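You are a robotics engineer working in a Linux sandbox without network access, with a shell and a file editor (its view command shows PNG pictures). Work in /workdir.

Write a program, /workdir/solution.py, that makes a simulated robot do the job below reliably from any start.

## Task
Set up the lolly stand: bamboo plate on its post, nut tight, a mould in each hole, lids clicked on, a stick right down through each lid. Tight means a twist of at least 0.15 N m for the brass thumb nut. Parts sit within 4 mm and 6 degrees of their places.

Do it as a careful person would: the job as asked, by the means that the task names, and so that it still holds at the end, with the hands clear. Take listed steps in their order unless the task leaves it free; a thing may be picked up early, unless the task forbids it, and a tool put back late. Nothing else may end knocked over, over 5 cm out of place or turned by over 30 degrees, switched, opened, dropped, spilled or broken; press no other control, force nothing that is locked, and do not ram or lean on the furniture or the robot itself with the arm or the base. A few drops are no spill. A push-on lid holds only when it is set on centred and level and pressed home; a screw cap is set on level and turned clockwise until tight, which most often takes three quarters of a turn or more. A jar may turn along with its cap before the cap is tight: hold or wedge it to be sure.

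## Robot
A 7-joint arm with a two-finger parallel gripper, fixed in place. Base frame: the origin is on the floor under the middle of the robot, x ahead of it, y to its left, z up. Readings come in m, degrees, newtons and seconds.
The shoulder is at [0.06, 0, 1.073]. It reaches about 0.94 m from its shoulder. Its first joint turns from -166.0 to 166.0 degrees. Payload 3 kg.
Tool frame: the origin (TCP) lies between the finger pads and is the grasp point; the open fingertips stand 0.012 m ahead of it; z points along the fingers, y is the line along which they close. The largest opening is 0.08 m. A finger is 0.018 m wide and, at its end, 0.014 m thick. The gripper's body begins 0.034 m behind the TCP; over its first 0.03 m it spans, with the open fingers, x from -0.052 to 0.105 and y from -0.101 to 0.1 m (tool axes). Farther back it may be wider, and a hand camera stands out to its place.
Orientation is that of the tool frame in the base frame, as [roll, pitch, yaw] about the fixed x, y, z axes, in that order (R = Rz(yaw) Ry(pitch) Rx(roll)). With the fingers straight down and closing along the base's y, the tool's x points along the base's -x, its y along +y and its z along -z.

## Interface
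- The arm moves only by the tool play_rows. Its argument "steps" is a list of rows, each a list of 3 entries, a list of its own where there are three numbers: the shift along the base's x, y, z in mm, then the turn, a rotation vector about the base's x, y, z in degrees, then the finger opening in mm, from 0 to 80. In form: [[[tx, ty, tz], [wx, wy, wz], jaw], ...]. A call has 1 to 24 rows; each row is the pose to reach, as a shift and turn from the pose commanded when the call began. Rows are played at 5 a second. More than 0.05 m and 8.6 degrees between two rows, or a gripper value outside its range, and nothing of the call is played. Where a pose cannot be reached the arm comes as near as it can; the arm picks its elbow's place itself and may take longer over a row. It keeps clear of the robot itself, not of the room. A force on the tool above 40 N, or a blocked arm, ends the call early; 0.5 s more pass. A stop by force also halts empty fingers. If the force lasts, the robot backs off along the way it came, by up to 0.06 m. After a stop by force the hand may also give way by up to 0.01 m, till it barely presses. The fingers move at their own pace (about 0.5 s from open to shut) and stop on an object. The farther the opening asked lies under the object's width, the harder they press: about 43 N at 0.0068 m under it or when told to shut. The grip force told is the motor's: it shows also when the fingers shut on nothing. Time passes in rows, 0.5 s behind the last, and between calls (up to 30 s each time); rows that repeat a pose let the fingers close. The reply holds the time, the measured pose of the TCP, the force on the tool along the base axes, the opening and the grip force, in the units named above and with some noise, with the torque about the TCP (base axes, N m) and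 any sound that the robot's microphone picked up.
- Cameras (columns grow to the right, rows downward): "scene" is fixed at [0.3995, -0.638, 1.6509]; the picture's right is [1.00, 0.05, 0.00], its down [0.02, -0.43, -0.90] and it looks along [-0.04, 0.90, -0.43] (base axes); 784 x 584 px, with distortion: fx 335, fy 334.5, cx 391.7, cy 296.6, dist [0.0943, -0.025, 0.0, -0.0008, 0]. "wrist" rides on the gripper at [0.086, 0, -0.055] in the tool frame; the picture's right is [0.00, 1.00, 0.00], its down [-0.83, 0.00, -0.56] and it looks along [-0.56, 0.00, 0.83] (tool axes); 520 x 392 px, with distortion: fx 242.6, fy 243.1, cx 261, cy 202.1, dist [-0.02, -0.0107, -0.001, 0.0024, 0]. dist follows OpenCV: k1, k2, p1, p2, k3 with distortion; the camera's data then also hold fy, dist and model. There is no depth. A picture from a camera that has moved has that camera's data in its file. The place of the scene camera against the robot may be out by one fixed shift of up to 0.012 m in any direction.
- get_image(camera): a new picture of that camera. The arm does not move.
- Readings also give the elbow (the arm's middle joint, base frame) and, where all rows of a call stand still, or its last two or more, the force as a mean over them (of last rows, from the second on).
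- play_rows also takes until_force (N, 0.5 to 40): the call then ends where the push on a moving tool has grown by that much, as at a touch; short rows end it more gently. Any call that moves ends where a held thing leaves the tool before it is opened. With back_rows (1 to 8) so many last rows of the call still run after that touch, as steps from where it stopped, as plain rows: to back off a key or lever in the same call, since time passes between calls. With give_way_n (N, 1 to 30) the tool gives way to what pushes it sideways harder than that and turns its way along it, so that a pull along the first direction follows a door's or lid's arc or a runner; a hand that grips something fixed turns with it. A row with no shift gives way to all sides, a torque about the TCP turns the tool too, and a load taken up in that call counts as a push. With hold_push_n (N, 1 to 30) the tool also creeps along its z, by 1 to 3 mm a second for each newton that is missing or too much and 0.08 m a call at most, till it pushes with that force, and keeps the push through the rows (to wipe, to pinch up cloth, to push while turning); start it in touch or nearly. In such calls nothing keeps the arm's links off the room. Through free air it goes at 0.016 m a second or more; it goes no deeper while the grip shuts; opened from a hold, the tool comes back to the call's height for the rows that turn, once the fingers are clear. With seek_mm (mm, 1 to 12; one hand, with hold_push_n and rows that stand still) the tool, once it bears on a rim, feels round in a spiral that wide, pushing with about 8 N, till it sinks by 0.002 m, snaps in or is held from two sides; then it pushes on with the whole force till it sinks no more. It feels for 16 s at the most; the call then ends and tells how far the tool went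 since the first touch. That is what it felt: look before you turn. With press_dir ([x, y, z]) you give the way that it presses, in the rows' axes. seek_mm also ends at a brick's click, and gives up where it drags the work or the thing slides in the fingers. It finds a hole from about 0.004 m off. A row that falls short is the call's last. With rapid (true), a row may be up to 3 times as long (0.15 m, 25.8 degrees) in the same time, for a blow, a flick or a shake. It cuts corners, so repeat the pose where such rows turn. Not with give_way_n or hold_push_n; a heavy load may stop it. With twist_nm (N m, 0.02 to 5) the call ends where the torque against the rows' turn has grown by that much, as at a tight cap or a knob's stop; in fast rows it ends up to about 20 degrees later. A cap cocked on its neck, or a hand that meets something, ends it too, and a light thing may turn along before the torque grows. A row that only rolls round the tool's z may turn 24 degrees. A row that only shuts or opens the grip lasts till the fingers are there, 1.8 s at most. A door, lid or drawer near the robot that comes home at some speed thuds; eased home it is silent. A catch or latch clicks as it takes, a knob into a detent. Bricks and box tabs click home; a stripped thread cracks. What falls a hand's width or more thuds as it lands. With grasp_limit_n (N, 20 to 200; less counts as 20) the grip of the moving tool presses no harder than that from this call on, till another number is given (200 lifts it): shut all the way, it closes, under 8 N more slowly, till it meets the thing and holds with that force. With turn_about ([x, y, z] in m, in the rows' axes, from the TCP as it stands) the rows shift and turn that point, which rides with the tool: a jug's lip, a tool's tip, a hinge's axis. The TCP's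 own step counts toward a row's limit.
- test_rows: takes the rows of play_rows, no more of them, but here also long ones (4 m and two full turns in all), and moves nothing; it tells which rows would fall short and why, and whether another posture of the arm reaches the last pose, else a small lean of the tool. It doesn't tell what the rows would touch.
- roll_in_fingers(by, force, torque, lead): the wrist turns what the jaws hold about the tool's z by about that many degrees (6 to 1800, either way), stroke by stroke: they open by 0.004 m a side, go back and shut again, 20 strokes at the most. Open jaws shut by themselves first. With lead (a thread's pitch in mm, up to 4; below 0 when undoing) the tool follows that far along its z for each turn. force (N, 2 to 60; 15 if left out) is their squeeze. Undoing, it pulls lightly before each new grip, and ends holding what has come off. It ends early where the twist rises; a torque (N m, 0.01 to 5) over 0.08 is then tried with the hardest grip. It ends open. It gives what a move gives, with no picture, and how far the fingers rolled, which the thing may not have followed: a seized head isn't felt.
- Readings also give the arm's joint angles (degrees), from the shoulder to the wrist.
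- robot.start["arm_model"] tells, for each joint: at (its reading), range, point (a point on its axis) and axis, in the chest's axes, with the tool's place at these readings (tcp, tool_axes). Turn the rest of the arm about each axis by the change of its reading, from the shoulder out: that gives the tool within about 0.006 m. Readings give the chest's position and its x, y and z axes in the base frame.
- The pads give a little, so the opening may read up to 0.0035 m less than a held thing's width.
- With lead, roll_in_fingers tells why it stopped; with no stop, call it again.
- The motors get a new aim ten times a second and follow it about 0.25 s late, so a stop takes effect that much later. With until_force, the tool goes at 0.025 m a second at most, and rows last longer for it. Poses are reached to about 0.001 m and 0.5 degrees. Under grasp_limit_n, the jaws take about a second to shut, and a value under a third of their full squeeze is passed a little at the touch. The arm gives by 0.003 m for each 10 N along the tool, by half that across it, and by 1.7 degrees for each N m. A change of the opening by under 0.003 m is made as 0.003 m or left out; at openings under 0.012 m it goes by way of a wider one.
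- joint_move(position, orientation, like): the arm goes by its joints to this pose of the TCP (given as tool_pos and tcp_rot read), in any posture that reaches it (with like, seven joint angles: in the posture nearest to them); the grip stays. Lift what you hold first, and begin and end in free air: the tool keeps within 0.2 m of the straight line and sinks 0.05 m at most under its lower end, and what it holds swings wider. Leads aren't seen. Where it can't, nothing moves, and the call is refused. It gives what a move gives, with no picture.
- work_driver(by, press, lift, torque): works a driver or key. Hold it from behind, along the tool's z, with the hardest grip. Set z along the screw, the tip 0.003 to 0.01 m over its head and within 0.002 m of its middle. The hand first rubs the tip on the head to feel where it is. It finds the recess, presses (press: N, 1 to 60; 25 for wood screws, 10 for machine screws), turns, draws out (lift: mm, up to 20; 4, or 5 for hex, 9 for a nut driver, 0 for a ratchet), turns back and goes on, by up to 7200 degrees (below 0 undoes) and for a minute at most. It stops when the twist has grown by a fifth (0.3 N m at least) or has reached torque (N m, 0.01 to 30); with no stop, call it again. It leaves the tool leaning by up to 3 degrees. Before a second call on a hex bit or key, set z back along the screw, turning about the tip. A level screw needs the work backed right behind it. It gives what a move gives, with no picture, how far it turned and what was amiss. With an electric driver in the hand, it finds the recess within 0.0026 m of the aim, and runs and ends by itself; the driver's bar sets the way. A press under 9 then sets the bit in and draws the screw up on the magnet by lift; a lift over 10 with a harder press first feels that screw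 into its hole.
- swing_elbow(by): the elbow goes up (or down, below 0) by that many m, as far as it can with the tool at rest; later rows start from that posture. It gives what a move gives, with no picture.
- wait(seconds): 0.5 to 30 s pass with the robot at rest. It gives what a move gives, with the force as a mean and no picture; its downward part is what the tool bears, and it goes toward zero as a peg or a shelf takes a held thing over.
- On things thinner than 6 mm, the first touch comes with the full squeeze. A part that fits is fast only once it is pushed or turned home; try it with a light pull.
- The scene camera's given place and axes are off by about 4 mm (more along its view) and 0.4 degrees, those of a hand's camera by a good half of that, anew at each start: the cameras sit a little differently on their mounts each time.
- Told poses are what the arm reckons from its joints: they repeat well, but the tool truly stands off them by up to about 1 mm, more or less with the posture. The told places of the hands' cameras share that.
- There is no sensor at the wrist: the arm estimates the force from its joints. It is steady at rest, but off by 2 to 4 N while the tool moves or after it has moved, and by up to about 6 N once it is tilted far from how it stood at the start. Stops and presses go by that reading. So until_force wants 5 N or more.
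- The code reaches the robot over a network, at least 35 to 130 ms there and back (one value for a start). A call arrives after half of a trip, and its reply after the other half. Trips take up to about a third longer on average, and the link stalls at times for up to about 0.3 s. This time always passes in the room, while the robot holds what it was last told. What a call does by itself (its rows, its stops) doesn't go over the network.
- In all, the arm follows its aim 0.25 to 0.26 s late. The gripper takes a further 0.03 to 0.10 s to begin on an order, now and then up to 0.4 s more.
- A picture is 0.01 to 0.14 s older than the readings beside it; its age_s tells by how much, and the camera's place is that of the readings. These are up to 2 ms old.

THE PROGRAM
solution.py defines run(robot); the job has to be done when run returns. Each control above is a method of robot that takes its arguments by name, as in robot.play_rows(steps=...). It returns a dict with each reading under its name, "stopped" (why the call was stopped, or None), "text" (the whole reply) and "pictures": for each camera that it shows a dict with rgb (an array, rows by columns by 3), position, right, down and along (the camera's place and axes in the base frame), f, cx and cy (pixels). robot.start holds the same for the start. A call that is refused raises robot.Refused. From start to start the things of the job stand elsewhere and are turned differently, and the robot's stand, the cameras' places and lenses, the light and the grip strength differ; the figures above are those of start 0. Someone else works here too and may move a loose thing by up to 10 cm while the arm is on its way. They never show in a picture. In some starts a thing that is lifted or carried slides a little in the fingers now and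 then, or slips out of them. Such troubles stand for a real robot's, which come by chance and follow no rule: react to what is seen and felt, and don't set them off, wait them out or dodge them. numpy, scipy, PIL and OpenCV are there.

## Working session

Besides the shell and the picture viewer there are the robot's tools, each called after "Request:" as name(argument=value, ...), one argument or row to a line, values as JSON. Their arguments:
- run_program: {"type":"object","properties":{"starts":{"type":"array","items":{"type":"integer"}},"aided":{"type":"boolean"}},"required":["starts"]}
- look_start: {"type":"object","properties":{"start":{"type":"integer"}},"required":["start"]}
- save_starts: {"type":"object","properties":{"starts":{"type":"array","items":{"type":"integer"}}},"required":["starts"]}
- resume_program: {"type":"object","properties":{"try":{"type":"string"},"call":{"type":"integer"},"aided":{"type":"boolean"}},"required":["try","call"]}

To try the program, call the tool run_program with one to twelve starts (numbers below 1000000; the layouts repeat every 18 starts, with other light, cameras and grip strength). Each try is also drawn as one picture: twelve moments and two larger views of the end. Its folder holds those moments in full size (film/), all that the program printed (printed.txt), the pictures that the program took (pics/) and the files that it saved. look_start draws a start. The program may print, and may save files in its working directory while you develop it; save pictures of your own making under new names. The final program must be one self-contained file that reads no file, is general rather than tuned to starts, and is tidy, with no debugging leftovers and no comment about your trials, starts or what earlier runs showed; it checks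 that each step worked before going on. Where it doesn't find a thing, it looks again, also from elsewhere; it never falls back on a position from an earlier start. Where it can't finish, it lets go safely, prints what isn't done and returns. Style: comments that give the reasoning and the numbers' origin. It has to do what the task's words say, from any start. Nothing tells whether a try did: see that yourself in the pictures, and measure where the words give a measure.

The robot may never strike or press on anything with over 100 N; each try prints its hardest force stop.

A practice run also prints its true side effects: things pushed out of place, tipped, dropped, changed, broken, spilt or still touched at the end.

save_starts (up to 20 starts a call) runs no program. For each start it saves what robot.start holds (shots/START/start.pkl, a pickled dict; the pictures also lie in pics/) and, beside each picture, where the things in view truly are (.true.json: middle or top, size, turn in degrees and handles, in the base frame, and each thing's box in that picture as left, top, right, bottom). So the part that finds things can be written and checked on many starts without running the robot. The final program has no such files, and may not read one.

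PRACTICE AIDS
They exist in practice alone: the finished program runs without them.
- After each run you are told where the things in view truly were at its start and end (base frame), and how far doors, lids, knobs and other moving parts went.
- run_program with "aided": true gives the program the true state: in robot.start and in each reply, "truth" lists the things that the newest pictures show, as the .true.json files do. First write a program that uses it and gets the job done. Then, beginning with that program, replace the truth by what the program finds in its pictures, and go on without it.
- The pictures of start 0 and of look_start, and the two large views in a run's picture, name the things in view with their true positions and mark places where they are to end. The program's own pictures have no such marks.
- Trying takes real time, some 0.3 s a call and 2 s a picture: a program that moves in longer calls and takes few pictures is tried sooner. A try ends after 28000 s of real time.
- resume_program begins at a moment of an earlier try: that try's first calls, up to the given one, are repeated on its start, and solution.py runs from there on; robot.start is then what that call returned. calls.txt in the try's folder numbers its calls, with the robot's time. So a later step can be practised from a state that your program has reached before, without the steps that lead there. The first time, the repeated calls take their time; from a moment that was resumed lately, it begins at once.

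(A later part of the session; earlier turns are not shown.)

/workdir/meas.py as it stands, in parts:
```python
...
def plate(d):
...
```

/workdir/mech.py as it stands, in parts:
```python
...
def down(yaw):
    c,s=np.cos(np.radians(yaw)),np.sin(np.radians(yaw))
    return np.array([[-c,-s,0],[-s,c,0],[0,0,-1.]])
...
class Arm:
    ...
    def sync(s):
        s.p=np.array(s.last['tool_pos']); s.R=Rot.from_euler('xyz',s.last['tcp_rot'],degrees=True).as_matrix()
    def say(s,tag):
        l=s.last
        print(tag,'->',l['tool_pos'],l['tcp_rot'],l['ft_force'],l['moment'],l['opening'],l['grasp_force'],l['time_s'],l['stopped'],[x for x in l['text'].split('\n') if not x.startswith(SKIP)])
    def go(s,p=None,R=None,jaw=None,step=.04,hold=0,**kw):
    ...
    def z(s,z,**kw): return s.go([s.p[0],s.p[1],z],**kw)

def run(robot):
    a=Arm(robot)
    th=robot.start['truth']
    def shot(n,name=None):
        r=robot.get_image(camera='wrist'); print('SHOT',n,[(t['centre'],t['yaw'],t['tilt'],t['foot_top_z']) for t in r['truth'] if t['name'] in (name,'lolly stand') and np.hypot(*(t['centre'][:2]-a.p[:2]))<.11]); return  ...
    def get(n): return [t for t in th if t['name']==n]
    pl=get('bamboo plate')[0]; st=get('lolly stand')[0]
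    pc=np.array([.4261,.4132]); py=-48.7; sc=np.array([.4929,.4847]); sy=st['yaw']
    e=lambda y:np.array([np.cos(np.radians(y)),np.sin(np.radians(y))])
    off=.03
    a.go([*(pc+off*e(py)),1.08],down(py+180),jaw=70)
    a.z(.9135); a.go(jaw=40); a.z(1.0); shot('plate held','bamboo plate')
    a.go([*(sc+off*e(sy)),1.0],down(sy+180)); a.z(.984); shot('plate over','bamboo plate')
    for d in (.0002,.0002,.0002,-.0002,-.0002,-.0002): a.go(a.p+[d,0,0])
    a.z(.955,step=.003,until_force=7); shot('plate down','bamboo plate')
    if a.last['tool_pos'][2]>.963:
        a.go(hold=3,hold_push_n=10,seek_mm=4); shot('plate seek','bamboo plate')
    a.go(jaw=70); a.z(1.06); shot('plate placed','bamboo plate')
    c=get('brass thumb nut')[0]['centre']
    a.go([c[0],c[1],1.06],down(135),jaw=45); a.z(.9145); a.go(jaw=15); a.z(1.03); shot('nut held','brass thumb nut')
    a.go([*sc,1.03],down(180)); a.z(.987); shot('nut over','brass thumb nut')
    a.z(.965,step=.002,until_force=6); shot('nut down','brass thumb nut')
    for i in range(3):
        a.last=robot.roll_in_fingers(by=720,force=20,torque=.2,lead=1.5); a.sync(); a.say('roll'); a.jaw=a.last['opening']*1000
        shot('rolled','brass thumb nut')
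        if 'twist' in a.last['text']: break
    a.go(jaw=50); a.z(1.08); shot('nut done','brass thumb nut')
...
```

```bash
cd /workdir; cat $(ls -d runs/* | tail -1)/printed.txt | sed 's/go \[[^]]*\]//' | cut -c1-200 | head -24
```

```text
 {} -> [0.4931, 0.4847, 0.969] [179.9, 0.1, -44.9] [0.5, -0.2, -1.0] [-0.19, 0.03, -0.07] 0.0407 0.2 176.8 None []
SHOT start [([0.493, 0.485, 0.933], -44.0, 0), ([0.493, 0.485, 0.95], -44.0, 0), ([0.493, 0.485, 0.961], -42.0, 0)]
 {'grasp_limit_n': 200} -> [0.4927, 0.4846, 0.969] [179.9, 0.0, -44.8] [-0.8, -0.8, -0.2] [-0.25, 0.08, -0.14] 0.026 43.3 178.5 None ['mean force: [-0.56, -1.18, -0.1]']
 {} -> [0.4926, 0.4845, 0.969] [179.9, 0.0, -50.7] [1.5, -0.8, -0.4] [0.02, 0.28, -0.1] 0.026 42.2 179.7 None ['mean force: [1.42, -1.61, -0.4]']
 {} -> [0.4926, 0.4845, 0.969] [179.9, 0.0, -56.7] [1.7, 1.2, -0.8] [0.1, 0.23, -0.21] 0.026 42.9 180.9 None ['mean force: [0.37, -0.45, -0.24]']
SHOT 123 [([0.493, 0.485, 0.933], -44.0, 0), ([0.493, 0.485, 0.95], -44.0, 0), ([0.493, 0.485, 0.961], -54.0, 0)]
 {} -> [0.4925, 0.4847, 0.9691] [180.0, 0.0, -62.6] [-1.1, -0.8, -0.6] [0.08, 0.15, 0.11] 0.0258 42.9 182.1 None ['mean force: [-0.48, -1.17, -0.06]']
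 {} -> [0.4926, 0.4844, 0.9691] [179.9, 0.0, -68.7] [0.3, -2.0, 0.1] [-0.09, 0.2, 0.08] 0.0255 43.3 183.3 None ['mean force: [1.22, -0.05, -1.22]']
SHOT 111 [([0.493, 0.485, 0.933], -44.0, 0), ([0.493, 0.485, 0.95], -44.0, 0), ([0.493, 0.485, 0.961], -56.0, 0)]
 {} -> [0.4925, 0.4846, 0.9691] [179.9, 0.0, -74.6] [0.1, -1.8, 0.1] [0.23, 0.07, 0.26] 0.0253 42.5 184.6 None ['mean force: [1.75, -0.29, -1.01]']
 {} -> [0.4925, 0.4845, 0.9691] [179.9, 0.0, -80.2] [2.0, 1.3, -1.3] [-0.17, 0.12, 0.25] 0.0253 43.0 185.8 None ['mean force: [0.69, -0.08, -0.97]']
SHOT 99 [([0.493, 0.485, 0.933], -44.0, 0), ([0.493, 0.485, 0.95], -44.0, 0), ([0.493, 0.485, 0.961], -63.0, 0)]
 {} -> [0.4925, 0.4848, 0.9691] [179.9, 0.0, -86.2] [-2.8, -1.7, -0.6] [-0.14, -0.05, 0.4] 0.0255 42.8 187.1 None ['mean force: [-2.28, -1.68, -0.2]']
 {} -> [0.4926, 0.4851, 0.9691] [179.8, 0.0, -92.2] [-2.2, -0.2, -0.8] [-0.11, -0.12, 0.23] 0.0258 42.9 188.3 None ['mean force: [-2.37, -0.8, -0.5]']
SHOT 87 [([0.493, 0.485, 0.933], -44.0, 0), ([0.493, 0.485, 0.95], -44.0, 0), ([0.493, 0.485, 0.961], -69.0, 0)]
 {} -> [0.4925, 0.4849, 0.9691] [179.8, 0.0, -98.6] [0.0, -0.2, -0.2] [0.04, -0.19, 0.23] 0.026 43.2 189.6 None ['mean force: [-0.37, -0.75, -0.13]']
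 {} -> [0.4926, 0.485, 0.9691] [179.9, 0.0, -104.9] [1.5, -2.2, 1.2] [-0.1, 0.41, 0.06] 0.0258 43.2 190.8 None ['mean force: [1.98, -1.57, 0.47]']
SHOT 75 [([0.493, 0.485, 0.933], -44.0, 0), ([0.493, 0.485, 0.95], -44.0, 0), ([0.493, 0.485, 0.961], -69.0, 0)]
 {} -> [0.4926, 0.4851, 0.9691] [179.9, 0.0, -111.0] [1.0, 0.3, -1.1] [-0.31, -0.06, -0.25] 0.0255 42.6 192.1 None ['mean force: [1.09, -0.3, -0.8]']
 {} -> [0.4925, 0.4851, 0.9691] [179.9, 0.0, -116.2] [1.9, -0.7, -0.4] [-0.19, 0.04, 0.18] 0.0253 43.4 193.2 None ['mean force: [2.1, -0.66, -0.34]']
SHOT 63 [([0.493, 0.485, 0.933], -44.0, 0), ([0.493, 0.485, 0.95], -44.0, 0), ([0.493, 0.485, 0.961], -69.0, 0)]
 {} -> [0.4926, 0.4851, 0.9691] [-180.0, 0.0, -122.4] [0.6, -1.1, -1.2] [-0.17, 0.07, 0.21] 0.0258 42.6 194.5 None ['mean force: [0.95, -1.17, -1.12]']
 {} -> [0.4926, 0.4851, 0.9691] [180.0, 0.1, -128.6] [1.6, -1.4, -0.6] [0.22, 0.23, 0.06] 0.026 42.9 195.7 None ['mean force: [1.54, -1.21, -0.38]']
SHOT 51 [([0.493, 0.485, 0.933], -44.0, 0), ([0.493, 0.485, 0.95], -44.0, 0), ([0.493, 0.485, 0.961], -70.0, 0)]
```

```bash
cd /workdir; python3 - <<'E'
s=open('mech.py').read()
s=s[:s.index('def run(')]+'''
def run(robot):
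    a=Arm(robot); a.jaw=41
    def shot(n,name='brass thumb nut'):
        r=robot.get_image(camera='wrist'); print('SHOT',n,[(t['centre'],t['yaw'],t['tilt']) for t in r['truth'] if t['name'] in (name,'lolly stand','bamboo plate')]); return r['truth']
    a.go([.4929,.4847,.968],down(135)); shot('start')
    for tq in (.1,.15,.2,.25,.3,.4,.6,1.0):
        a.last=robot.roll_in_fingers(by=90,force=20,torque=tq,lead=1.0); a.sync(); a.say('roll'); a.jaw=a.last['opening']*1000
        shot(tq)
        a.go([.4929,.4847,.968],down(135))
    a.say=lambda t:None
    a.z(1.0)
    y=135
    for st in (1,6):
        out=[]
        for i in range(14):
            y-=st; a.go(R=down(y),hold=1); out.append((round(a.last['tcp_rot'][2]-y+180,1),a.last['moment'][2]))
        print(out)
'''
open('solution.py','w').write(s)
E
```

```text
(no output)
```

Request:
resume_program(
  try="003_start0",
  call=34,
  aided=true,
)

```text
start 0: the program ran to its end; ended at 309 s after 55 calls; force stops 0; side effects: none; picture: runs/005_start0/film.png
truly, at the start (base frame, m): lolly stand middle [0.493, 0.485, 0.933], turned -44.0 degrees; bamboo plate middle [0.427, 0.414, 0.904], turned -49.0 degrees; lolly mould middle [0.25, 0.513, 0.939], turned -85.0 degrees; lolly stick middle [0.748, 0.32, 0.967], turned 45.0 degrees; lolly mould middle [0.274, 0.661, 0.939], turned -71.0 degrees; lolly stick middle [0.724, 0.344, 0.967], turned 45.0 degrees; lolly mould middle [0.38, 0.614, 0.939], turned -54.0 degrees; lolly stick middle [0.697, 0.371, 0.967], turned 45.0 degrees; lolly mould middle [0.408, 0.694, 0.939], turned -12.0 degrees; lolly stick middle [0.671, 0.397, 0.967], turned 45.0 degrees; brass thumb nut middle [0.303, 0.428, 0.907], turned -86.0 degrees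; slotted lid middle [0.575, 0.28, 0.911], turned -50.0 degrees; slotted lid middle [0.547, 0.209, 0.911], turned -54.0 degrees; slotted lid middle [0.629, 0.349, 0.911], turned -57.0 degrees; slotted lid middle [0.643, 0.231, 0.911], turned -60.0 degrees
truly, at the end (base frame, m): lolly stand middle [0.493, 0.485, 0.933], turned -44.0 degrees; bamboo plate middle [0.492, 0.485, 0.95], turned -45.0 degrees; lolly mould middle [0.25, 0.513, 0.939], turned -85.0 degrees; lolly stick middle [0.748, 0.32, 0.967], turned 45.0 degrees; lolly mould middle [0.274, 0.661, 0.939], turned -71.0 degrees; lolly stick middle [0.724, 0.344, 0.967], turned 45.0 degrees; lolly mould middle [0.38, 0.614, 0.939], turned -54.0 degrees; lolly stick middle [0.697, 0.371, 0.967], turned 45.0 degrees; lolly mould middle [0.408, 0.694, 0.939], turned -12.0 degrees; lolly stick middle [0.671, 0.397, 0.967], turned 45.0 degrees; brass thumb nut middle [0.493, 0.485, 0.961], turned -61.0 degrees; slotted lid middle [0.575, 0.28, 0.911], turned -50.0 degrees; slotted lid middle [0.547, 0.209, 0.911], turned -54.0 degrees; slotted lid middle [0.629, 0.349, 0.911], turned -57.0 degrees; slotted lid middle [0.643, 0.231, 0.911], turned -60.0 degrees; dried date middle [0.678, 0.528, 0.915], turned -50.0 degrees
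rce: [1.12, -0.42, -0.2]', 'fingers rolled: 90.0', 'strokes: 2']
SHOT 0.25 [([0.493, 0.485, 0.933], -44.0, 0), ([0.493, 0.485, 0.95], -44.0, 0), ([0.493, 0.485, 0.961], -60.0, 0)]
go [0.4929 0.4847 0.968 ] {} -> [0.4927, 0.4853, 0.9678] [-179.9, -0.2, -44.7] [0.8, 0.4, 0.0] [-0.08, 0.18, 0.0] 0.0409 0.1 233.6 None []
roll -> [0.4926, 0.4853, 0.9677] [-180.0, 0.2, -134.7] [1.7, -0.7, -1.1] [0.12, 0.46, -0.06] 0.0409 0.0 243.2 None ['mean force: [1.83, -0.72, -1.25]', 'fingers rolled: 90.0', 'strokes: 2']
SHOT 0.3 [([0.493, 0.485, 0.933], -44.0, 0), ([0.493, 0.485, 0.95], -45.0, 0), ([0.493, 0.485, 0.961], -60.0, 0)]
go [0.4929 0.4847 0.968 ] {} -> [0.4928, 0.4842, 0.9684] [-179.9, -0.4, -45.2] [0.6, 0.4, -0.4] [-0.07, 0.08, 0.04] 0.0409 0.0 246.2 None []
roll -> [0.4922, 0.4843, 0.9683] [-179.9, 0.1, -135.2] [0.8, -0.2, -0.1] [0.12, 0.18, -0.06] 0.0409 0.1 255.3 None ['mean force: [0.95, -0.47, -0.12]', 'fingers rolled: 90.0', 'strokes: 2']
SHOT 0.4 [([0.493, 0.485, 0.933], -44.0, 0), ([0.493, 0.485, 0.95], -45.0, 0), ([0.493, 0.485, 0.961], -61.0, 0)]
go [0.4929 0.4847 0.968 ] {} -> [0.4923, 0.4846, 0.968] [-179.8, -0.2, -44.8] [1.9, -0.2, -0.9] [0.14, 0.26, -0.04] 0.0409 0.2 258.4 None []
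roll -> [0.4924, 0.4845, 0.968] [180.0, 0.4, -134.7] [1.9, -0.2, -1.6] [-0.25, 0.28, -0.04] 0.0409 0.1 266.2 None ['mean force: [1.94, -0.23, -1.47]', 'fingers rolled: 90.0', 'strokes: 2']
SHOT 0.6 [([0.493, 0.485, 0.933], -44.0, 0), ([0.492, 0.485, 0.95], -45.0, 0), ([0.493, 0.485, 0.961], -61.0, 0)]
go [0.4929 0.4847 0.968 ] {} -> [0.4924, 0.4848, 0.9675] [179.9, -0.2, -45.0] [0.6, -0.4, -1.3] [-0.12, 0.21, -0.02] 0.0409 0.1 269.3 None []
roll -> [0.4921, 0.4846, 0.9675] [180.0, 0.0, -135.1] [1.7, 0.1, -1.6] [-0.04, 0.18, -0.09] 0.0409 0.0 277.1 None ['mean force: [1.84, 0.07, -1.5]', 'fingers rolled: 90.0', 'strokes: 2']
SHOT 1.0 [([0.493, 0.485, 0.933], -44.0, 0), ([0.492, 0.485, 0.95], -45.0, 0), ([0.493, 0.485, 0.961], -61.0, 0)]
go [0.4929 0.4847 0.968 ] {} -> [0.4919, 0.4843, 0.9679] [-179.6, -0.1, -45.0] [1.3, -0.9, -1.9] [0.09, 0.22, -0.01] 0.0409 0.0 280.2 None []
[(-0.2, -0.1), (-0.2, -0.13), (-0.2, -0.19), (-0.2, -0.16), (-0.2, -0.17), (-0.2, -0.05), (0.0, -0.01), (-0.1, -0.1), (0.0, -0.12), (-0.1, -0.08), (0.0, -0.08), (-0.1, -0.11), (0.0, -0.09), (0.1, -0.12)]
[(-0.2, -0.16), (-0.4, -0.07), (0.1, -0.09), (-0.1, 0.04), (0.0, 0.21), (-0.2, 0.02), (-0.1, 0.07), (-0.3, 0.06), (0.0, -0.13), (-0.3, -0.15), (-0.1, -0.09), (-0.3, 0.05), (-0.1, 0.1), (-0.3, 0.09)]
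```

```bash
cd /workdir; cat $(ls -d runs/* | tail -1)/printed.txt | grep -v ^go | cut -c1-400 | head -9
```

```text
SHOT start [([0.493, 0.485, 0.933], -44.0, 0), ([0.493, 0.485, 0.95], -44.0, 0), ([0.493, 0.485, 0.961], -42.0, 0)]
roll -> [0.4928, 0.4844, 0.9681] [-180.0, 0.2, -61.4] [0.3, -0.6, -1.0] [-0.2, -0.01, -0.21] 0.0419 0.1 190.0 the twist at the wrist rose to the torque asked for ['mean force: [0.12, -0.71, -1.08]', 'fingers rolled: 2.0', 'strokes: 2', 'stopped: the twist at the wrist rose to the torque asked for']
SHOT 0.1 [([0.493, 0.485, 0.933], -44.0, 0), ([0.493, 0.485, 0.95], -44.0, 0), ([0.493, 0.485, 0.961], -47.0, 0)]
roll -> [0.4929, 0.484, 0.9679] [180.0, 0.3, -66.0] [0.1, -0.5, -1.7] [-0.03, 0.12, -0.01] 0.0419 0.1 204.5 the twist at the wrist rose to the torque asked for ['mean force: [0.19, -0.58, -1.72]', 'fingers rolled: 18.0', 'strokes: 2', 'stopped: the twist at the wrist rose to the torque asked for']
SHOT 0.15 [([0.493, 0.485, 0.933], -44.0, 0), ([0.493, 0.485, 0.95], -44.0, 0), ([0.493, 0.485, 0.961], -51.0, 0)]
roll -> [0.4927, 0.4843, 0.9679] [180.0, 0.2, -74.7] [1.3, -0.6, -0.8] [0.08, 0.06, 0.01] 0.0409 0.0 219.4 the twist at the wrist rose to the torque asked for ['mean force: [1.51, -0.57, -0.84]', 'fingers rolled: 22.0', 'strokes: 2', 'stopped: the twist at the wrist rose to the torque asked for']
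SHOT 0.2 [([0.493, 0.485, 0.933], -44.0, 0), ([0.493, 0.485, 0.95], -44.0, 0), ([0.493, 0.485, 0.961], -59.0, 0)]
roll -> [0.4924, 0.4846, 0.968] [-180.0, 0.1, -135.1] [1.0, -0.4, -0.2] [0.03, 0.07, 0.08] 0.0409 0.0 230.5 None ['mean force: [1.12, -0.42, -0.2]', 'fingers rolled: 90.0', 'strokes: 2']
SHOT 0.25 [([0.493, 0.485, 0.933], -44.0, 0), ([0.493, 0.485, 0.95], -44.0, 0), ([0.493, 0.485, 0.961], -60.0, 0)]
```

```bash
cd /workdir; python3 - <<'E'
s=open('mech.py').read()
s=s[:s.index('def run(')]+'''
def run(robot):
    a=Arm(robot); a.jaw=41
    a.say=lambda t:None
    def shot(name='brass thumb nut'):
        r=robot.get_image(camera='wrist'); return [t['yaw'] for t in r['truth'] if t['name'] in (name,'lolly stand')]
    def turn(by,step,**kw):
        n=int(by/step); y0=a.last['tcp_rot'][2]
        a.last=robot.play_rows(steps=[[[0,0,0],[0,0,-step*(i+1)],a.jaw] for i in range(n)],**kw); a.sync()
        return round((y0-a.last['tcp_rot'][2])%360),a.last['moment'][2],[x for x in a.last['text'].split('\\n') if 'heard' in x]
    for tq in (.05,.1,.15,.2,.25):
        out=[]
        for step in (4,4,8,20):
            a.go([.4929,.4847,1.0],down(135)); out.append(turn(80 if step<8 else 160,step,twist_nm=tq)[:2])
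        print('air',tq,out)
    for z in (.9668,.969):
      for tq in (.2,.25,.3,.35,.4,.5):
        a.go([.4929,.4847,a.p[2]],down(135)); a.z(z); a.go(jaw=0,grasp_limit_n=200,hold=2); m0=a.last['moment'][2]
        r=turn(72,3,twist_nm=tq); a.go(jaw=41); print(z,tq,m0,r,a.last['moment'][2],shot())
    for z,step in ((.9668,20),(.969,20),(.972,3),(.9668,1)):
        a.go([.4929,.4847,a.p[2]],down(135)); a.z(z); a.go(jaw=0,grasp_limit_n=200,hold=2); m0=a.last['moment'][2]
        r=turn(min(160,24*step),step); a.go(jaw=41); print(z,step,m0,r,a.last['moment'][2],shot())
'''
open('solution.py','w').write(s)
E
```

```text
(no output)
```

Request:
resume_program(
  try="003_start0",
  call=34,
  aided=true,
)

```text
start 0: the program ran to its end; ended at 403 s after 136 calls; force stops 0; side effects: none; picture: runs/006_start0/film.png
truly, at the start (base frame, m): lolly stand middle [0.493, 0.485, 0.933], turned -44.0 degrees; bamboo plate middle [0.427, 0.414, 0.904], turned -49.0 degrees; lolly mould middle [0.25, 0.513, 0.939], turned -85.0 degrees; lolly stick middle [0.748, 0.32, 0.967], turned 45.0 degrees; lolly mould middle [0.274, 0.661, 0.939], turned -71.0 degrees; lolly stick middle [0.724, 0.344, 0.967], turned 45.0 degrees; lolly mould middle [0.38, 0.614, 0.939], turned -54.0 degrees; lolly stick middle [0.697, 0.371, 0.967], turned 45.0 degrees; lolly mould middle [0.408, 0.694, 0.939], turned -12.0 degrees; lolly stick middle [0.671, 0.397, 0.967], turned 45.0 degrees; brass thumb nut middle [0.303, 0.428, 0.907], turned -86.0 degrees; slotted lid middle [0.575, 0.28, 0.911], turned -50.0 degrees; slotted lid middle [0.547, 0.209, 0.911], turned -54.0 degrees; slotted lid middle [0.629, 0.349, 0.911], turned -57.0 degrees; slotted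 lid middle [0.643, 0.231, 0.911], turned -60.0 degrees
truly, at the end (base frame, m): lolly stand middle [0.493, 0.485, 0.933], turned -46.0 degrees; bamboo plate middle [0.492, 0.485, 0.95], turned -47.0 degrees; lolly mould middle [0.25, 0.513, 0.939], turned -85.0 degrees; lolly stick middle [0.748, 0.32, 0.967], turned 45.0 degrees; lolly mould middle [0.274, 0.661, 0.939], turned -71.0 degrees; lolly stick middle [0.724, 0.344, 0.967], turned 45.0 degrees; lolly mould middle [0.38, 0.614, 0.939], turned -54.0 degrees; lolly stick middle [0.697, 0.371, 0.967], turned 45.0 degrees; lolly mould middle [0.408, 0.694, 0.939], turned -12.0 degrees; lolly stick middle [0.671, 0.397, 0.967], turned 45.0 degrees; brass thumb nut middle [0.493, 0.485, 0.961], turned -77.0 degrees; slotted lid middle [0.575, 0.28, 0.911], turned -50.0 degrees; slotted lid middle [0.547, 0.209, 0.911], turned -54.0 degrees; slotted lid middle [0.629, 0.349, 0.911], turned -57.0 degrees; slotted lid middle [0.643, 0.231, 0.911], turned -60.0 degrees; dried date middle [0.678, 0.528, 0.915], turned -50.0 degrees
air 0.05 [(14, 0.02), (4, -0.23), (2, 0.03), (61, 0.07)]
air 0.1 [(11, -0.06), (29, -0.1), (14, 0.02), (5, -0.21)]
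air 0.15 [(5, -0.04), (80, -0.05), (35, -0.01), (160, 0.09)]
air 0.2 [(81, -0.11), (80, 0.0), (160, -0.13), (161, 0.07)]
air 0.25 [(80, 0.03), (80, -0.06), (160, -0.08), (161, 0.11)]
0.9668 0.2 0.08 (12, -0.06, []) 0.04 [-44.0, -54.0]
0.9668 0.25 0.11 (12, 0.02, []) 0.02 [-44.0, -65.0]
0.9668 0.3 -0.05 (5, -0.23, []) -0.05 [-44.0, -65.0]
0.9668 0.35 -0.12 (8, -0.23, []) -0.21 [-44.0, -66.0]
0.9668 0.4 -0.1 (7, -0.16, []) -0.03 [-44.0, -66.0]
0.9668 0.5 -0.13 (44, -0.01, []) 0.02 [-44.0, -69.0]
0.969 0.2 -0.08 (10, -0.02, []) 0.09 [-44.0, -69.0]
0.969 0.25 0.04 (11, -0.14, []) -0.08 [-44.0, -69.0]
0.969 0.3 -0.03 (8, -0.08, []) 0.12 [-44.0, -69.0]
0.969 0.35 -0.19 (9, -0.4, []) -0.13 [-44.0, -69.0]
0.969 0.4 -0.22 (11, -0.21, []) -0.05 [-44.0, -69.0]
0.969 0.5 0.09 (44, 0.1, []) 0.05 [-44.0, -70.0]
0.9668 20 0.08 (160, -0.15, []) 0.01 [-46.0, -75.0]
0.969 20 -0.17 (160, -0.1, []) -0.1 [-46.0, -75.0]
0.972 3 -0.05 (72, -0.02, []) 0.04 [-46.0, -76.0]
0.9668 1 -0.22 (24, 0.26, []) -0.11 [-46.0, -77.0]
```

```bash
cd /workdir; mkdir -p src; cat > src/a_base.py <<'E'
"""Sets up the lolly stand: plate, nut, four moulds, four lids, four sticks.

All measuring is done with the wrist camera, whose mounting is first calibrated on the
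plate. Every part goes through the same cycle: look, plan a grasp that also suits the
placing, look again from close by, grip, measure the part in the hand, measure its place,
lower it by feel, and check the result. A cycle that fails begins again with a fresh look.

Lengths are in metres and angles in degrees unless a name says otherwise.
"""
from dataclasses import dataclass
from functools import cached_property, lru_cache

import cv2
import numpy as np
from scipy import ndimage
from scipy.spatial.transform import Rotation

# ---------------------------------------------------------------------------- the kit
# Measured sizes of the parts. A part's frame has its origin in the middle of its foot,
# z up its axis and x along its length (plate, stand), slot (lid) or width (stick).
WORKTOP = 0.900                          # standard height of a kitchen worktop
BASE = (0.244, 0.072, 0.010)             # the stand's dark foot
POST_WIDTH, SHOULDER, STUD_TOP = 0.022, 0.046, 0.067
PLATE = (0.240, 0.054, 0.008)
HOLES, HOLE_RADIUS = (-0.093, -0.042, 0.042, 0.093), 0.0182
NUT_RADIUS, NUT_HEIGHT, PITCH = 0.0135, 0.015, 0.001     # M6 thread
MOULD_RADIUS, MOULD_HEIGHT, MOULD_FLOOR = 0.0175, 0.078, 0.004
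LID_RADIUS, LID_HEIGHT, LID_OVERLAP = 0.021, 0.022, 0.008
STICK = (0.010, 0.003, 0.125)
RACK, RACK_FLOOR = (0.144, 0.028, 0.034), 0.004
GLASS_RADIUS, GLASS_HEIGHT = 0.036, 0.109                # a tumbler, to be kept clear of

# Height of each part's foot over the stand's foot, once it is home.
SEAT = {"plate": SHOULDER, "nut": SHOULDER + PLATE[2], "mould": BASE[2],
        "lid": BASE[2] + MOULD_HEIGHT - LID_OVERLAP, "stick": BASE[2] + MOULD_FLOOR}
GRIP_WIDTH = {"plate": PLATE[1], "nut": 2 * NUT_RADIUS, "mould": 2 * MOULD_RADIUS,
              "lid": 2 * LID_RADIUS, "stick": STICK[1]}
UP = np.array([0.0, 0.0, 1.0])


class Setback(Exception):
    """A step did not work; it may be tried again after a fresh look."""


# ---------------------------------------------------------------------------- geometry
def turn(vector):
    """Rotation matrix of a rotation vector in degrees."""
    return cv2.Rodrigues(np.radians(np.asarray(vector, float)))[0]


def turn_vector(matrix):
    return Rotation.from_matrix(matrix).as_rotvec(degrees=True)


def turn_between(a, b):
    """The least rotation that takes the unit vector a to b."""
    axis = np.cross(a, b)
    return turn(unit(axis) * np.degrees(np.arctan2(np.linalg.norm(axis), np.dot(a, b))))


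def unit(v):
    return v / np.maximum(np.linalg.norm(v, axis=-1, keepdims=True), 1e-12)


def wrap(angle, period=360.0):
    return (angle + period / 2) % period - period / 2


def bearing(v):
    return np.degrees(np.arctan2(v[1], v[0]))


def apart(a, b):
    """Distance of two points as seen from above."""
    return np.hypot(a[0] - b[0], a[1] - b[1])


@dataclass(eq=False)
class Pose:
    p: np.ndarray
    R: np.ndarray

    def __matmul__(self, other):
        return Pose(self.p + self.R @ other.p, self.R @ other.R)

    def __call__(self, points):
        return np.asarray(points) @ self.R.T + self.p

    def inverse(self):
        return Pose(-self.R.T @ self.p, self.R.T)

    def shifted(self, by):
        return Pose(self.p + by, self.R)

    def raised(self, by):
        return self.shifted(by * UP)

    @property
    def yaw(self):
        return bearing(self.R[:, 0])

    @property
    def lean(self):
        return np.degrees(np.arccos(np.clip(self.R[2, 2], -1, 1)))


def upright(x=0.0, y=0.0, z=0.0, yaw=0.0):
    return Pose(np.array([x, y, z], float), turn([0, 0, yaw]))


def hand_axes(heading, tilt=0.0):
    """Fingers down, the camera facing along heading; a positive tilt raises the camera."""
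    return turn([0, 0, heading]) @ turn([0, 180 + tilt, 0])


def circle(radius, z, count=36):
    a = np.arange(count) * 2 * np.pi / count
    return np.c_[radius * np.cos(a), radius * np.sin(a), np.full(count, z)]


def box(x, y, z, step=np.inf):
    """Points on a box with these ranges, at most step apart (its corners by default)."""
    axes = [np.linspace(lo, hi, 2 + int(abs(hi - lo) / step)) for lo, hi in (x, y, z)]
    points = np.stack(np.meshgrid(*axes), -1).reshape(-1, 3)
    return points[((points == points.min(0)) | (points == points.max(0))).any(1)]


def slab(size):
    return box((-size[0] / 2, size[0] / 2), (-size[1] / 2, size[1] / 2), (0, size[2]))


E
cat > src/b_arm.py <<'E'
# ---------------------------------------------------------------------------- the arm
class Arm:
    """Absolute moves on top of play_rows, whose rows count from the commanded pose."""

    ROW_SHIFT, ROW_TURN, ROW_ROLL, MAX_ROWS = 0.045, 8.0, 22.0, 24   # inside the row limits

    def __init__(self, robot):
        self.robot = robot
        self.reading = robot.start
        self.aim = self.pose
        self.jaw = min(0.08, self.opening)
        self.loaded = False
        model = robot.start["arm_model"]
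        points, tcp = np.array(model["point"]), np.array(model["tcp"])
        self.shoulder = points[1] + robot.start["chest position"]
        self.stretch = sum(np.linalg.norm(points[3] - points[i]) for i in (1, 5))
        self.hand_length = np.dot(tcp - points[5], model["axis"][6])
        self.wrist_offset = np.linalg.norm(np.cross(tcp - points[5], model["axis"][6]))
        self.roll_range = model["range"][6]

    @property
    def pose(self):
        axes = Rotation.from_euler("xyz", self.reading["tcp_rot"], degrees=True).as_matrix()
        return Pose(np.array(self.reading["tool_pos"]), axes)

    @property
    def opening(self):
        return self.reading["opening"]

    def heard(self, *sounds):
        lines = [s for s in self.reading["text"].splitlines() if s.startswith("heard")]
        return any(sound in line for line in lines for sound in sounds)

    def wrist(self, pose):
        """The wrist's centre: it lies beside the tool's axis, on the shoulder's side."""
        z = pose.R[:, 2]
        behind = pose.p - self.hand_length * z
        out = behind - self.shoulder
        return behind - self.wrist_offset * unit(out - z * np.dot(out, z))

    def spare_reach(self, pose):
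        return self.stretch - np.linalg.norm(self.wrist(pose) - self.shoulder)

    def split(self, pose):
        """A pose's heading, wound the way the last joint allows, and its lean as a vector.

        With the fingers down that joint reads the bearing of the tool less its heading.
        """
        lean = turn_between(-UP, pose.R[:, 2])
        heading = bearing(-(lean.T @ pose.R)[:, 0])
        middle = bearing(pose.p - self.shoulder) - np.mean(self.roll_range)
        return middle + wrap(heading - middle), turn([0, 0, -heading]) @ turn_vector(lean)

    def spare_roll(self, pose):
        """How far the last joint would stand from its nearer limit."""
        inward = pose.R.T @ (self.wrist(pose) - pose.p)
        low, high = self.roll_range
        return (high - low) / 2 - abs(wrap(-bearing(inward) - (low + high) / 2))

    def reaches(self, pose):
        return self.spare_reach(pose) > 0.005 and self.spare_roll(pose) > 12

    def between(self, start, end, step):
        """Rows on the straight line from start to end, turning the way the wrist can."""
        (h0, lean0), (h1, lean1) = self.split(start), self.split(end)
        angle = np.hypot(h1 - h0, np.linalg.norm(lean1 - lean0))
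        count = 1 + int(max(np.linalg.norm(end.p - start.p) / step, angle / self.ROW_TURN))
        while True:
            poses = [Pose(start.p + t * (end.p - start.p),
                          turn([0, 0, h0 + t * (h1 - h0)]) @ turn(lean0 + t * (lean1 - lean0))
                          @ hand_axes(0)) for t in np.linspace(0, 1, count + 1)]
            if all(np.linalg.norm(turn_vector(b.R @ a.R.T)) <= self.ROW_TURN
                   for a, b in zip(poses, poses[1:])):
                return poses[1:]
            count += 1

    def play(self, poses, **options):
        """Plays poses as rows. Returns why the arm stopped early, or None."""
        for first in range(0, len(poses), self.MAX_ROWS):
            part = poses[first:first + self.MAX_ROWS]
            rows = [[(1000 * (q.p - self.aim.p)).tolist(),
                     turn_vector(q.R @ self.aim.R.T).tolist(), 1000 * self.jaw] for q in part]
            self.reading = self.robot.play_rows(steps=rows, **options)
            self.aim = self.pose if self.reading["stopped"] else part[-1]
            if self.reading["stopped"]:
                return self.reading["stopped"]
        return None

    def move(self, *stations, step=ROW_SHIFT):
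        """Moves through free air and makes sure that the tool arrived."""
        poses = []
        for start, end in zip((self.aim,) + stations, stations):
            poses += self.between(start, end, step) + [end]     # the repeat keeps corners sharp
        stopped = self.play(poses)
        if stopped:
            raise Setback(f"a move ended early ({stopped})")
        if np.linalg.norm(self.pose.p - self.aim.p) > 0.004:
            self.aim = self.pose
            raise Setback("the arm fell short of its aim")

    def feel(self, end, force=6.0, step=0.003):
        """Moves straight to end, or till the push has grown by force. True at a touch."""
        start = self.aim
        stopped = self.play(self.between(start, end, step), until_force=force)
        if stopped:
            # After a touch the commanded pose lies on the line, as far as the tool got.
            way = unit(end.p - start.p)
            self.aim = Pose(start.p + way * np.dot(self.pose.p - start.p, way), end.R)
        return bool(stopped)

    def set_jaw(self, opening):
        self.jaw = float(np.clip(opening, 0, 0.08))
        self.play([self.aim] * 3)       # the fingers may begin up to 0.5 s late


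# ---------------------------------------------------------------------------- clearance
@dataclass(eq=False)
class Block:
    """An upright obstacle: a rectangle of these half sizes, grown by radius, up to top."""
    pose: Pose
    top: float
    radius: float = 0.0
    half: tuple = (0.0, 0.0)

    def distance(self, points):
        flat = np.abs((points - self.pose.p) @ self.pose.R[:, :2]) - self.half
        side = np.linalg.norm(np.maximum(flat, 0), axis=1) - self.radius
        over = points[:, 2] - self.top
        return np.where((side > 0) & (over > 0), np.hypot(side, over), np.maximum(side, over))


def finger(opening, side, step=np.inf):
    """A finger in the tool frame: 14 mm thick at its end, twice that at its root."""
    points = box((-0.0095, 0.0095), (0, 0.014), (-0.034, 0.012), step)
    points[:, 1] = side * (opening / 2 + points[:, 1] * (1 + (0.012 - points[:, 2]) / 0.046))
    return points


@lru_cache(maxsize=None)
def hand_points(opening):
    """The hand's surface in the tool frame, after its data sheet and its look."""
    return np.vstack([
        finger(opening, 1, 0.006), finger(opening, -1, 0.006),
        box((-0.023, 0.023), (-0.102, 0.102), (-0.060, -0.034), 0.010),     # body, lower part
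        box((-0.033, 0.033), (-0.104, 0.104), (-0.130, -0.060), 0.016),     # body, upper part
        box((0.033, 0.112), (-0.020, 0.020), (-0.095, -0.044), 0.012),      # camera and strut
        box((-0.055, -0.033), (-0.030, 0.030), (-0.100, -0.048), 0.012),    # box at the back
        box((-0.050, 0.050), (-0.080, 0.080), (-0.260, -0.130), 0.030)])    # last link


def clearance(points, blocks):
    """Least distance of the points from the blocks; what is over 0.03 m is all the same."""
    least = 0.03
    for block in blocks:
        low = points[points[:, 2] < block.top + max(least, 0)]
        if len(low):
            least = min(least, block.distance(low).min())
    return least


E
cat > src/x_truthjob.py <<'E'
import pickle, json
NAMES={'lolly stand':'stand','bamboo plate':'plate','brass thumb nut':'nut','lolly mould':'mould','slotted lid':'lid','lolly stick':'stick','drinking glass':'glass'}
HEIGHT={'stand':STUD_TOP,'plate':.008,'nut':.015,'mould':.078,'lid':.022,'stick':.125,'glass':.109}
def blocks_of(kind,pose):
    z=pose.p[2]
    if kind=='stand': return [Block(pose,z+.01,0,(.122,.036)),Block(pose,z+SHOULDER,0,(.011,.011)),Block(pose,z+STUD_TOP,.006)]
    if kind=='plate': return [Block(pose,z+.008,0,(.12,.027))]
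    if kind=='stick': return [Block(pose,z+.125,0,(.005,.0015)),Block(pose,.935,0,(.015,.02))]
    return [Block(pose,z+HEIGHT[kind],{'nut':.0135,'mould':.0175,'lid':.021,'glass':.036}[kind])]
class TJ:
    def __init__(s,robot):
        s.r=robot; s.a=Arm(robot); s.log=[]; s.things={}; s.take(robot.start['truth'])
    def take(s,truth):
        s.now=[]
        for t in truth:
            k=NAMES.get(t['name'])
            if k: s.now.append((k,upright(*t['centre'][:2],t['centre'][2]-HEIGHT[k]/2,t['yaw']),t))
        for k in HEIGHT:
            new=[q for kk,q,t in s.now if kk==k and t['tilt']<15]
            old=[q for q in s.things.get(k,[]) if all(apart(q.p,n.p)>.012 for n in new)]
            s.things[k]=(new+old)[:4 if k in('mould','lid','stick') else 1]
    def shot(s,tag):
        r=s.r.get_image(camera='wrist'); s.take(r['truth'])
        s.log.append(dict(tag=tag,truth=r['truth'],tool_pos=s.a.reading['tool_pos'],tcp_rot=s.a.reading['tcp_rot'],opening=s.a.opening))
        json.dump(s.log,open('log.json','w'))
    def blocks(s,skip=None):
        return [b for k,v in s.things.items() for q in v if q.p[2]<.99 and not(skip and k==skip[0] and apart(q.p,skip[1].p)<.012) for b in blocks_of(k,q)]
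    def cost(s,hand,jaw,lift,blocks):
        a=s.a
        if not(a.reaches(hand) and a.reaches(hand.raised(lift))): return np.inf
        c=clearance(hand(hand_points(jaw)),[b for b in blocks if apart(b.pose.p,hand.p)<.3])
        return (max(0,.012-c)/.004)**2+(100 if c<.001 else 0)+(max(0,.04-a.spare_reach(hand.raised(lift)))/.015)**2+max(0,35-a.spare_roll(hand))/15
    def plan(s,kind,pose,targets):
        B=s.blocks((kind,pose)); jaw=GRIP_WIDTH[kind]+.012
        lift={'plate':.08,'nut':.09,'mould':.12,'lid':.1,'stick':.14}[kind]; lift2={'plate':.03,'nut':.03,'mould':.09,'lid':.04,'stick':.13}[kind]
        c=[]
        for tilt in {'plate':[0],'nut':[0],'mould':[0,10,20,30,40],'lid':[0,10,20],'stick':[0,10,20,30]}[kind]:
            tip=.012*np.cos(np.radians(tilt))+.009*np.sin(np.radians(tilt))+.0018
            z={'mould':.069,'stick':.117}.get(kind,tip)
            for h in (np.arange(0,360,{'plate':180,'stick':180}.get(kind,10))):
                for off in ([0,.015,-.015,.03,-.03,.045,-.045] if kind=='plate' else [0]):
                    g=Pose(np.array([off,0,z]),hand_axes(h,tilt))
                    c.append((s.cost(pose@g,jaw,lift,B)+tilt/15+abs(off)/.03+abs(s.a.split(pose@g)[0]-s.a.split(s.a.aim)[0])/300,g))
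        c.sort(key=lambda x:x[0]); best=(np.inf,)
        for k,g in c:
            if k>=best[0]: break
            for t in targets:
                kk=k+s.cost(t@g,jaw-.004,lift2,[b for b in B if b.top>(t@g).p[2]-.0125 and apart(b.pose.p,t.p)>.01])+abs(s.a.split(t@g)[0]-s.a.split(pose@g)[0])/300
                if kk<best[0]: best=(kk,g,t)
        if best[0]==np.inf: raise Setback('no plan')
        print(kind,'plan',round(best[0],1),np.round(s.a.split(pose@best[1])[0]),np.round(s.a.split(best[2]@best[1])[0]),np.round(s.a.split(pose@best[1])[1]),best[1].p.round(3))
        return best[1],best[2],lift,lift2
    def travel(s,to,z):
        a=s.a; st=[]
        for q in (a.aim,to):
            q=q.raised(max(0,z-q.p[2]))
            while a.spare_reach(q)<.006: q=q.shifted(-.005*unit((q.p-a.shoulder)*[1,1,0]))
            st.append(q)
        a.move(*st,to)
    def inhand(s,kind,tag):
        s.shot(tag); h=s.a.pose
        k,q,t=min([x for x in s.now if x[0]==kind],key=lambda x:np.linalg.norm(np.array(x[2]['centre'])-h.p+[0,0,.05 if kind=='stick' else 0]))
        print('  ',tag,np.round(1000*h.inverse()(t['centre'])),t['tilt'],s.a.opening,s.a.reading['grasp_force'],s.a.reading['time_s'])
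        s.things[kind]=[x for x in s.things[kind] if x is not q]
        return h.inverse()@q
    def do(s,kind,x):
        a=s.a; st=s.things['stand'][0]
        free=[q for q in s.things[kind] if q.p[2]<.907]
        if not free: raise Setback('none free')
        pose=min(free,key=lambda q:apart(q.p,st.p)); pose=upright(*pose.p[:2],.904 if kind=='stick' else .9,pose.yaw)
        yaws={'plate':[0,180],'lid':[90,270],'stick':[90,270]}.get(kind,range(0,360,15))
        g,t,lift,lift2=s.plan(kind,pose,[st@upright(x,0,SEAT[kind]+.9-st.p[2],y) for y in yaws]); rel=st.inverse()@t
        a.jaw=.08
        s.travel((pose@g).raised(.05),1.08); s.shot(kind+' pre')
        new=min([q for k,q,_ in s.now if k==kind],key=lambda q:apart(q.p,pose.p))
        if apart(new.p,pose.p)>.004:
            s.things[kind]=[q for q in s.things[kind] if apart(q.p,pose.p)>.003]
            raise Setback(f'MOVED {pose.p} {new.p} {pose.yaw} {new.yaw}')
        a.jaw=GRIP_WIDTH[kind]+.012; a.move((pose@g).raised(.03),pose@g,step=.015); a.set_jaw(0); s.inhand(kind,kind+' grip')
        if abs(a.opening-GRIP_WIDTH[kind]+.001)>.0015: raise Setback('missed')
        a.move((pose@g).raised(lift)); s.inhand(kind,kind+' lifted')
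        over=(t@g).raised(lift2)
        s.travel(over.shifted(.07*unit((pose.p-t.p)*[1,1,0])) if kind=='plate' else over,{'plate':1.01,'nut':1.02,'mould':1.09,'lid':1.06,'stick':1.17}[kind]); h=s.inhand(kind,kind+' over')
        t=s.things['stand'][0]@rel
        end=t@g; d=t.p-(end@h).p
        if np.linalg.norm(d)>.0012: end=end.shifted(d)
        a.move(end.raised({'plate':.026,'nut':.018,'mould':.05,'lid':.014,'stick':.094}[kind])); s.inhand(kind,kind+' mouth')
        a.feel(end.raised(-.006),step=.004); print('   down',np.round((a.pose.p-end.p)*1000,1),(a.reading['stopped'] or '')[:60])
        if kind=='nut':
            for i in range(12):
                h0=a.split(a.aim)[0]; n=int((119-12-a.reading['joint angles'][6])/22)
                stop=None
                if n>0:
                    a.reading=s.r.play_rows(steps=[[[0,0,0],[0,0,-22.*(j+1)],0] for j in range(n)],twist_nm=.35); stop=a.reading['stopped']
                    a.aim=Pose(a.aim.p,a.pose.R if stop else turn([0,0,-22.*n])@a.aim.R)
                print('   stroke',n,a.reading['joint angles'][6],a.reading['tool_pos'],a.reading['tcp_rot'],a.reading['ft_force'],stop and stop[:70])
                a.set_jaw(.038)
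                if stop: break
                a.move(Pose(np.r_[t.p[:2],max(.968,a.aim.p[2]-n*22/360*.001)],hand_axes(a.split(a.aim)[0])))
                n=int((a.reading['joint angles'][6]+209-12)/22)
                a.reading=s.r.play_rows(steps=[[[0,0,0],[0,0,22.*(j+1)],38] for j in range(n)]); a.aim=Pose(a.aim.p,turn([0,0,22.*n])@a.aim.R)
                a.set_jaw(0)
        elif a.pose.p[2]-end.p[2]>.004:
            a.play([a.aim]*3,hold_push_n=8,seek_mm=4,press_dir=[0,0,-1]); a.aim=a.pose; print('   SEEK',np.round((a.pose.p-end.p)*1000,1),a.reading['text'].split('\n')[-2:])
        if kind=='lid':
            q=a.aim; a.feel(q.raised(-.018),30,.002); print('   press',np.round((a.pose.p-end.p)*1000,1),a.reading['ft_force'],a.heard('snap'),bool(a.reading['stopped'])); a.play(a.between(a.aim,q,.01))
        a.set_jaw(GRIP_WIDTH[kind]+.010); a.move(end.raised(.04)); s.shot(kind+' placed')
        k,q,tt=min([x for x in s.now if x[0]==kind],key=lambda x:apart(x[1].p,t.p)); print('   placed',np.round((q.p-t.p)*1000,1),tt['tilt'])
    def survey(s):
        a=s.a; c=(s.things['stand'][0].p+s.things['plate'][0].p)/2-a.shoulder; a.jaw=.08
        for d in (-25,0,25):
            az=bearing(c)+d; r=min(.62,np.hypot(*c[:2]))
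            s.travel(Pose(np.r_[a.shoulder[:2]+r*turn([0,0,az])[:2,0],1.17],hand_axes(az,12)),1.15); s.shot('survey')
def run(robot):
    s=TJ(robot); a=s.a
    s.shot('start'); s.survey()
    p=s.things['plate'][0]; az=bearing(p.p-a.shoulder); h=az+wrap(p.yaw+90-az,180)
    for d in (0,90,170):
        s.travel(Pose(np.r_[p.p[:2],1.06],hand_axes(h+d)),1.06); s.shot('calib')
    for kind,xs in (('plate',[0]),('nut',[0]),('mould',HOLES),('lid',HOLES),('stick',HOLES)):
        for x in xs:
            for k in range(2):
                try: s.do(kind,x); break
                except Setback as e:
                    print('SETBACK',kind,e,a.reading['time_s'],a.reading['tool_pos'],a.opening,[l for l in a.reading['text'].split('\n') if 'heard' in l])
                    a.set_jaw(GRIP_WIDTH[kind]+.012); s.shot('setback'); a.move(a.aim.raised(.03)); s.survey()
                    print('   NOW',[(t['centre'],t['tilt']) for k,q,t in s.now if k==kind])
    s.survey()
E
cat src/a_base.py src/b_arm.py src/x_truthjob.py > solution.py; python3 -c "
import pickle,solution as S,numpy as np
class R: pass
for s in (0,3,7,14):
    r=R(); r.start=pickle.load(open(f'shots/{s}/start.pkl','rb')); a=S.Arm(r); print(a.stretch,a.hand_length,a.wrist_offset,a.split(a.pose),a.spare_roll(a.pose),r.start['joint angles'][6],len(S.hand_points(.05)))
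print(S.hand_axes(0,20))
"
```

```text
0.7193606883073376 0.20702061 0.08794753277313185 (np.float64(0.09999999999999432), array([-1.00000000e-01,  3.83187319e-20,  0.00000000e+00])) 27.3290535076398 81.1 1400
0.7193316196356578 0.20694762000000003 0.08801978344269883 (np.float64(-0.09991273349308472), array([-0.0999999 ,  0.10000005,  0.        ])) 155.8833041306565 -33.9 1400
0.7192944698699376 0.20693802 0.08798455931422057 (np.float64(0.09999999999999432), array([0., 0., 0.])) 18.002215654275915 91.6 1400
0.7193971709092054 0.20699132 0.08800595902735112 (np.float64(-1.4210854715202004e-14), array([ 7.00446639e-15, -1.00000000e-01,  0.00000000e+00])) 122.30313421031354 -2.8 1400
[[-0.93969262  0.         -0.34202014]
 [ 0.          1.          0.        ]
 [ 0.34202014  0.         -0.93969262]]
```

Request:
run_program(
  starts=[5],
  aided=true,
)

```text
start 5: the program ran to its end; ended at 426 s after 297 calls; force stops 0; side effects: none; picture: runs/007_start5/film.png
truly, at the start (base frame, m): lolly stand middle [0.472, 0.647, 0.933], turned -44.0 degrees; bamboo plate middle [0.413, 0.517, 0.904], turned -66.0 degrees; lolly mould middle [0.295, 0.693, 0.939], turned -105.0 degrees; lolly stick middle [0.712, 0.426, 0.967], turned 45.0 degrees; lolly mould middle [0.189, 0.81, 0.939], turned 103.0 degrees; lolly stick middle [0.689, 0.449, 0.967], turned 45.0 degrees; lolly mould middle [0.247, 0.742, 0.939], turned 150.0 degrees; lolly stick middle [0.661, 0.477, 0.967], turned 45.0 degrees; lolly mould middle [0.395, 0.81, 0.939], turned -102.0 degrees; lolly stick middle [0.636, 0.502, 0.967], turned 45.0 degrees; brass thumb nut middle [0.229, 0.629, 0.907], turned -102.0 degrees; slotted lid middle [0.515, 0.366, 0.911], turned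 -43.0 degrees; slotted lid middle [0.579, 0.278, 0.911], turned -41.0 degrees; slotted lid middle [0.577, 0.43, 0.911], turned -36.0 degrees; slotted lid middle [0.63, 0.328, 0.911], turned -61.0 degrees
truly, at the end (base frame, m): lolly stand middle [0.473, 0.646, 0.933], turned -44.0 degrees; bamboo plate middle [0.473, 0.646, 0.95], turned -44.0 degrees; lolly mould middle [0.443, 0.675, 0.949], turned -119.0 degrees; lolly stick middle [0.541, 0.581, 0.976], turned 46.0 degrees; lolly mould middle [0.54, 0.581, 0.949], turned 16.0 degrees; lolly stick middle [0.504, 0.616, 0.976], turned 46.0 degrees; lolly mould middle [0.503, 0.616, 0.949], turned 106.0 degrees; lolly stick middle [0.444, 0.675, 0.976], turned 46.0 degrees; lolly mould middle [0.406, 0.711, 0.949], turned -106.0 degrees; lolly stick middle [0.407, 0.711, 0.976], turned 46.0 degrees; brass thumb nut middle [0.473, 0.646, 0.961], turned -128.0 degrees; slotted lid middle [0.443, 0.675, 0.991], turned 45.0 degrees; slotted lid middle [0.54, 0.581, 0.991], turned 46.0 degrees; slotted lid middle [0.406, 0.711, 0.991], turned -136.0 degrees; slotted lid middle [0.503, 0.616, 0.991], turned -134.0 degrees
4  0.3] stopped in row 5: the force on the tool changed by as much a
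   press [-0.9  0.9 -5.4] [-2.3, -4.0, 18.6] True False
   placed [ 0.2 -0.2  0. ] 0
lid plan 1.0 169.0 96.0 [0. 0. 0.] [0.    0.    0.014]
   lid grip [0. 1. 1.] 1 0.0403 30.5 291.4
   lid lifted [-1.  1.  2.] 1 0.0403 29.7 292.9
   lid over [-0. -1.  2.] 1 0.0406 30.5 296.7
   lid mouth [-0. -1.  2.] 1 0.0406 30.0 297.7
   down [ 0.2 -0.1  1.3] stopped in row 6: the force on the tool changed by as much a
   press [ 0.4  0.2 -0.3] [-1.4, -5.5, 24.5] True False
   placed [-0.2 -0.8  0. ] 0
lid plan 0.6 79.0 166.0 [0. 0. 0.] [0.    0.    0.014]
   lid grip [ 1. -0.  2.] 0 0.0406 30.2 314.1
   lid lifted [ 1. -1.  2.] 0 0.0406 30.0 315.6
   lid over [ 1. -0.  1.] 0 0.0406 29.9 319.6
   lid mouth [1. 0. 1.] 0 0.0406 30.0 320.6
   down [-0.2  0.4  1.6] stopped in row 6: the force on the tool changed by as much a
   press [0.  0.9 0.3] [-3.8, -5.1, 25.3] True False
   placed [ 0.1 -0.4  0. ] 0
stick plan 5.1 225.0 226.0 [ 0. 20.  0.] [0.    0.    0.117]
   stick grip [-18.   1.  51.] 0 0.0021 30.3 335.2
   stick lifted [-18.   1.  50.] 0 0.0021 30.1 336.8
   stick over [-18.   1.  51.] 0 0.0021 29.7 339.8
   stick mouth [-18.   2.  51.] 0 0.0021 30.0 340.9
   down [-0.2  0.4 -0.7] stopped in row 2: the force on the tool changed by as much a
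   placed [ 0.9  0.4 -0.5] 0
stick plan 2.5 225.0 226.0 [ 0. 20.  0.] [0.    0.    0.117]
   stick grip [-18.   1.  51.] 0 0.0021 29.9 356.3
   stick lifted [-19.   1.  50.] 0 0.0021 29.4 357.9
   stick over [-18.   1.  51.] 0 0.0021 29.9 361.0
   stick mouth [-18.   1.  51.] 0 0.0021 30.1 362.0
   down [-0.3 -0.4 -0.3] stopped in row 2: the force on the tool changed by as much a
   placed [ 1.2 -0.2 -0.5] 0
stick plan 7.4 225.0 226.0 [ 0. 20.  0.] [0.    0.    0.117]
   stick grip [-17.   0.  51.] 1 0.0021 29.9 377.4
   stick lifted [-18.   1.  51.] 0 0.0021 29.7 379.1
   stick over [-18.   1.  52.] 0 0.0021 30.2 381.9
   stick mouth [-18.   1.  51.] 0 0.0021 29.9 382.9
   down [-0.6 -0.  -0.3] stopped in row 2: the force on the tool changed by as much a
   placed [ 0.8 -0.8 -0.5] 0
stick plan 2.7 225.0 226.0 [ 0. 20.  0.] [0.    0.    0.117]
   stick grip [-18.   1.  51.] 0 0.0021 30.1 398.1
   stick lifted [-19.   1.  52.] 0 0.0021 30.0 399.8
   stick over [-18.   1.  52.] 0 0.0021 30.0 402.6
   stick mouth [-18.   1.  52.] 0 0.0021 30.1 403.6
   down [0.2 0.  0.2] stopped in row 2: the force on the tool changed by as much a
   placed [ 1.1 -0.4 -0.5] 0
```

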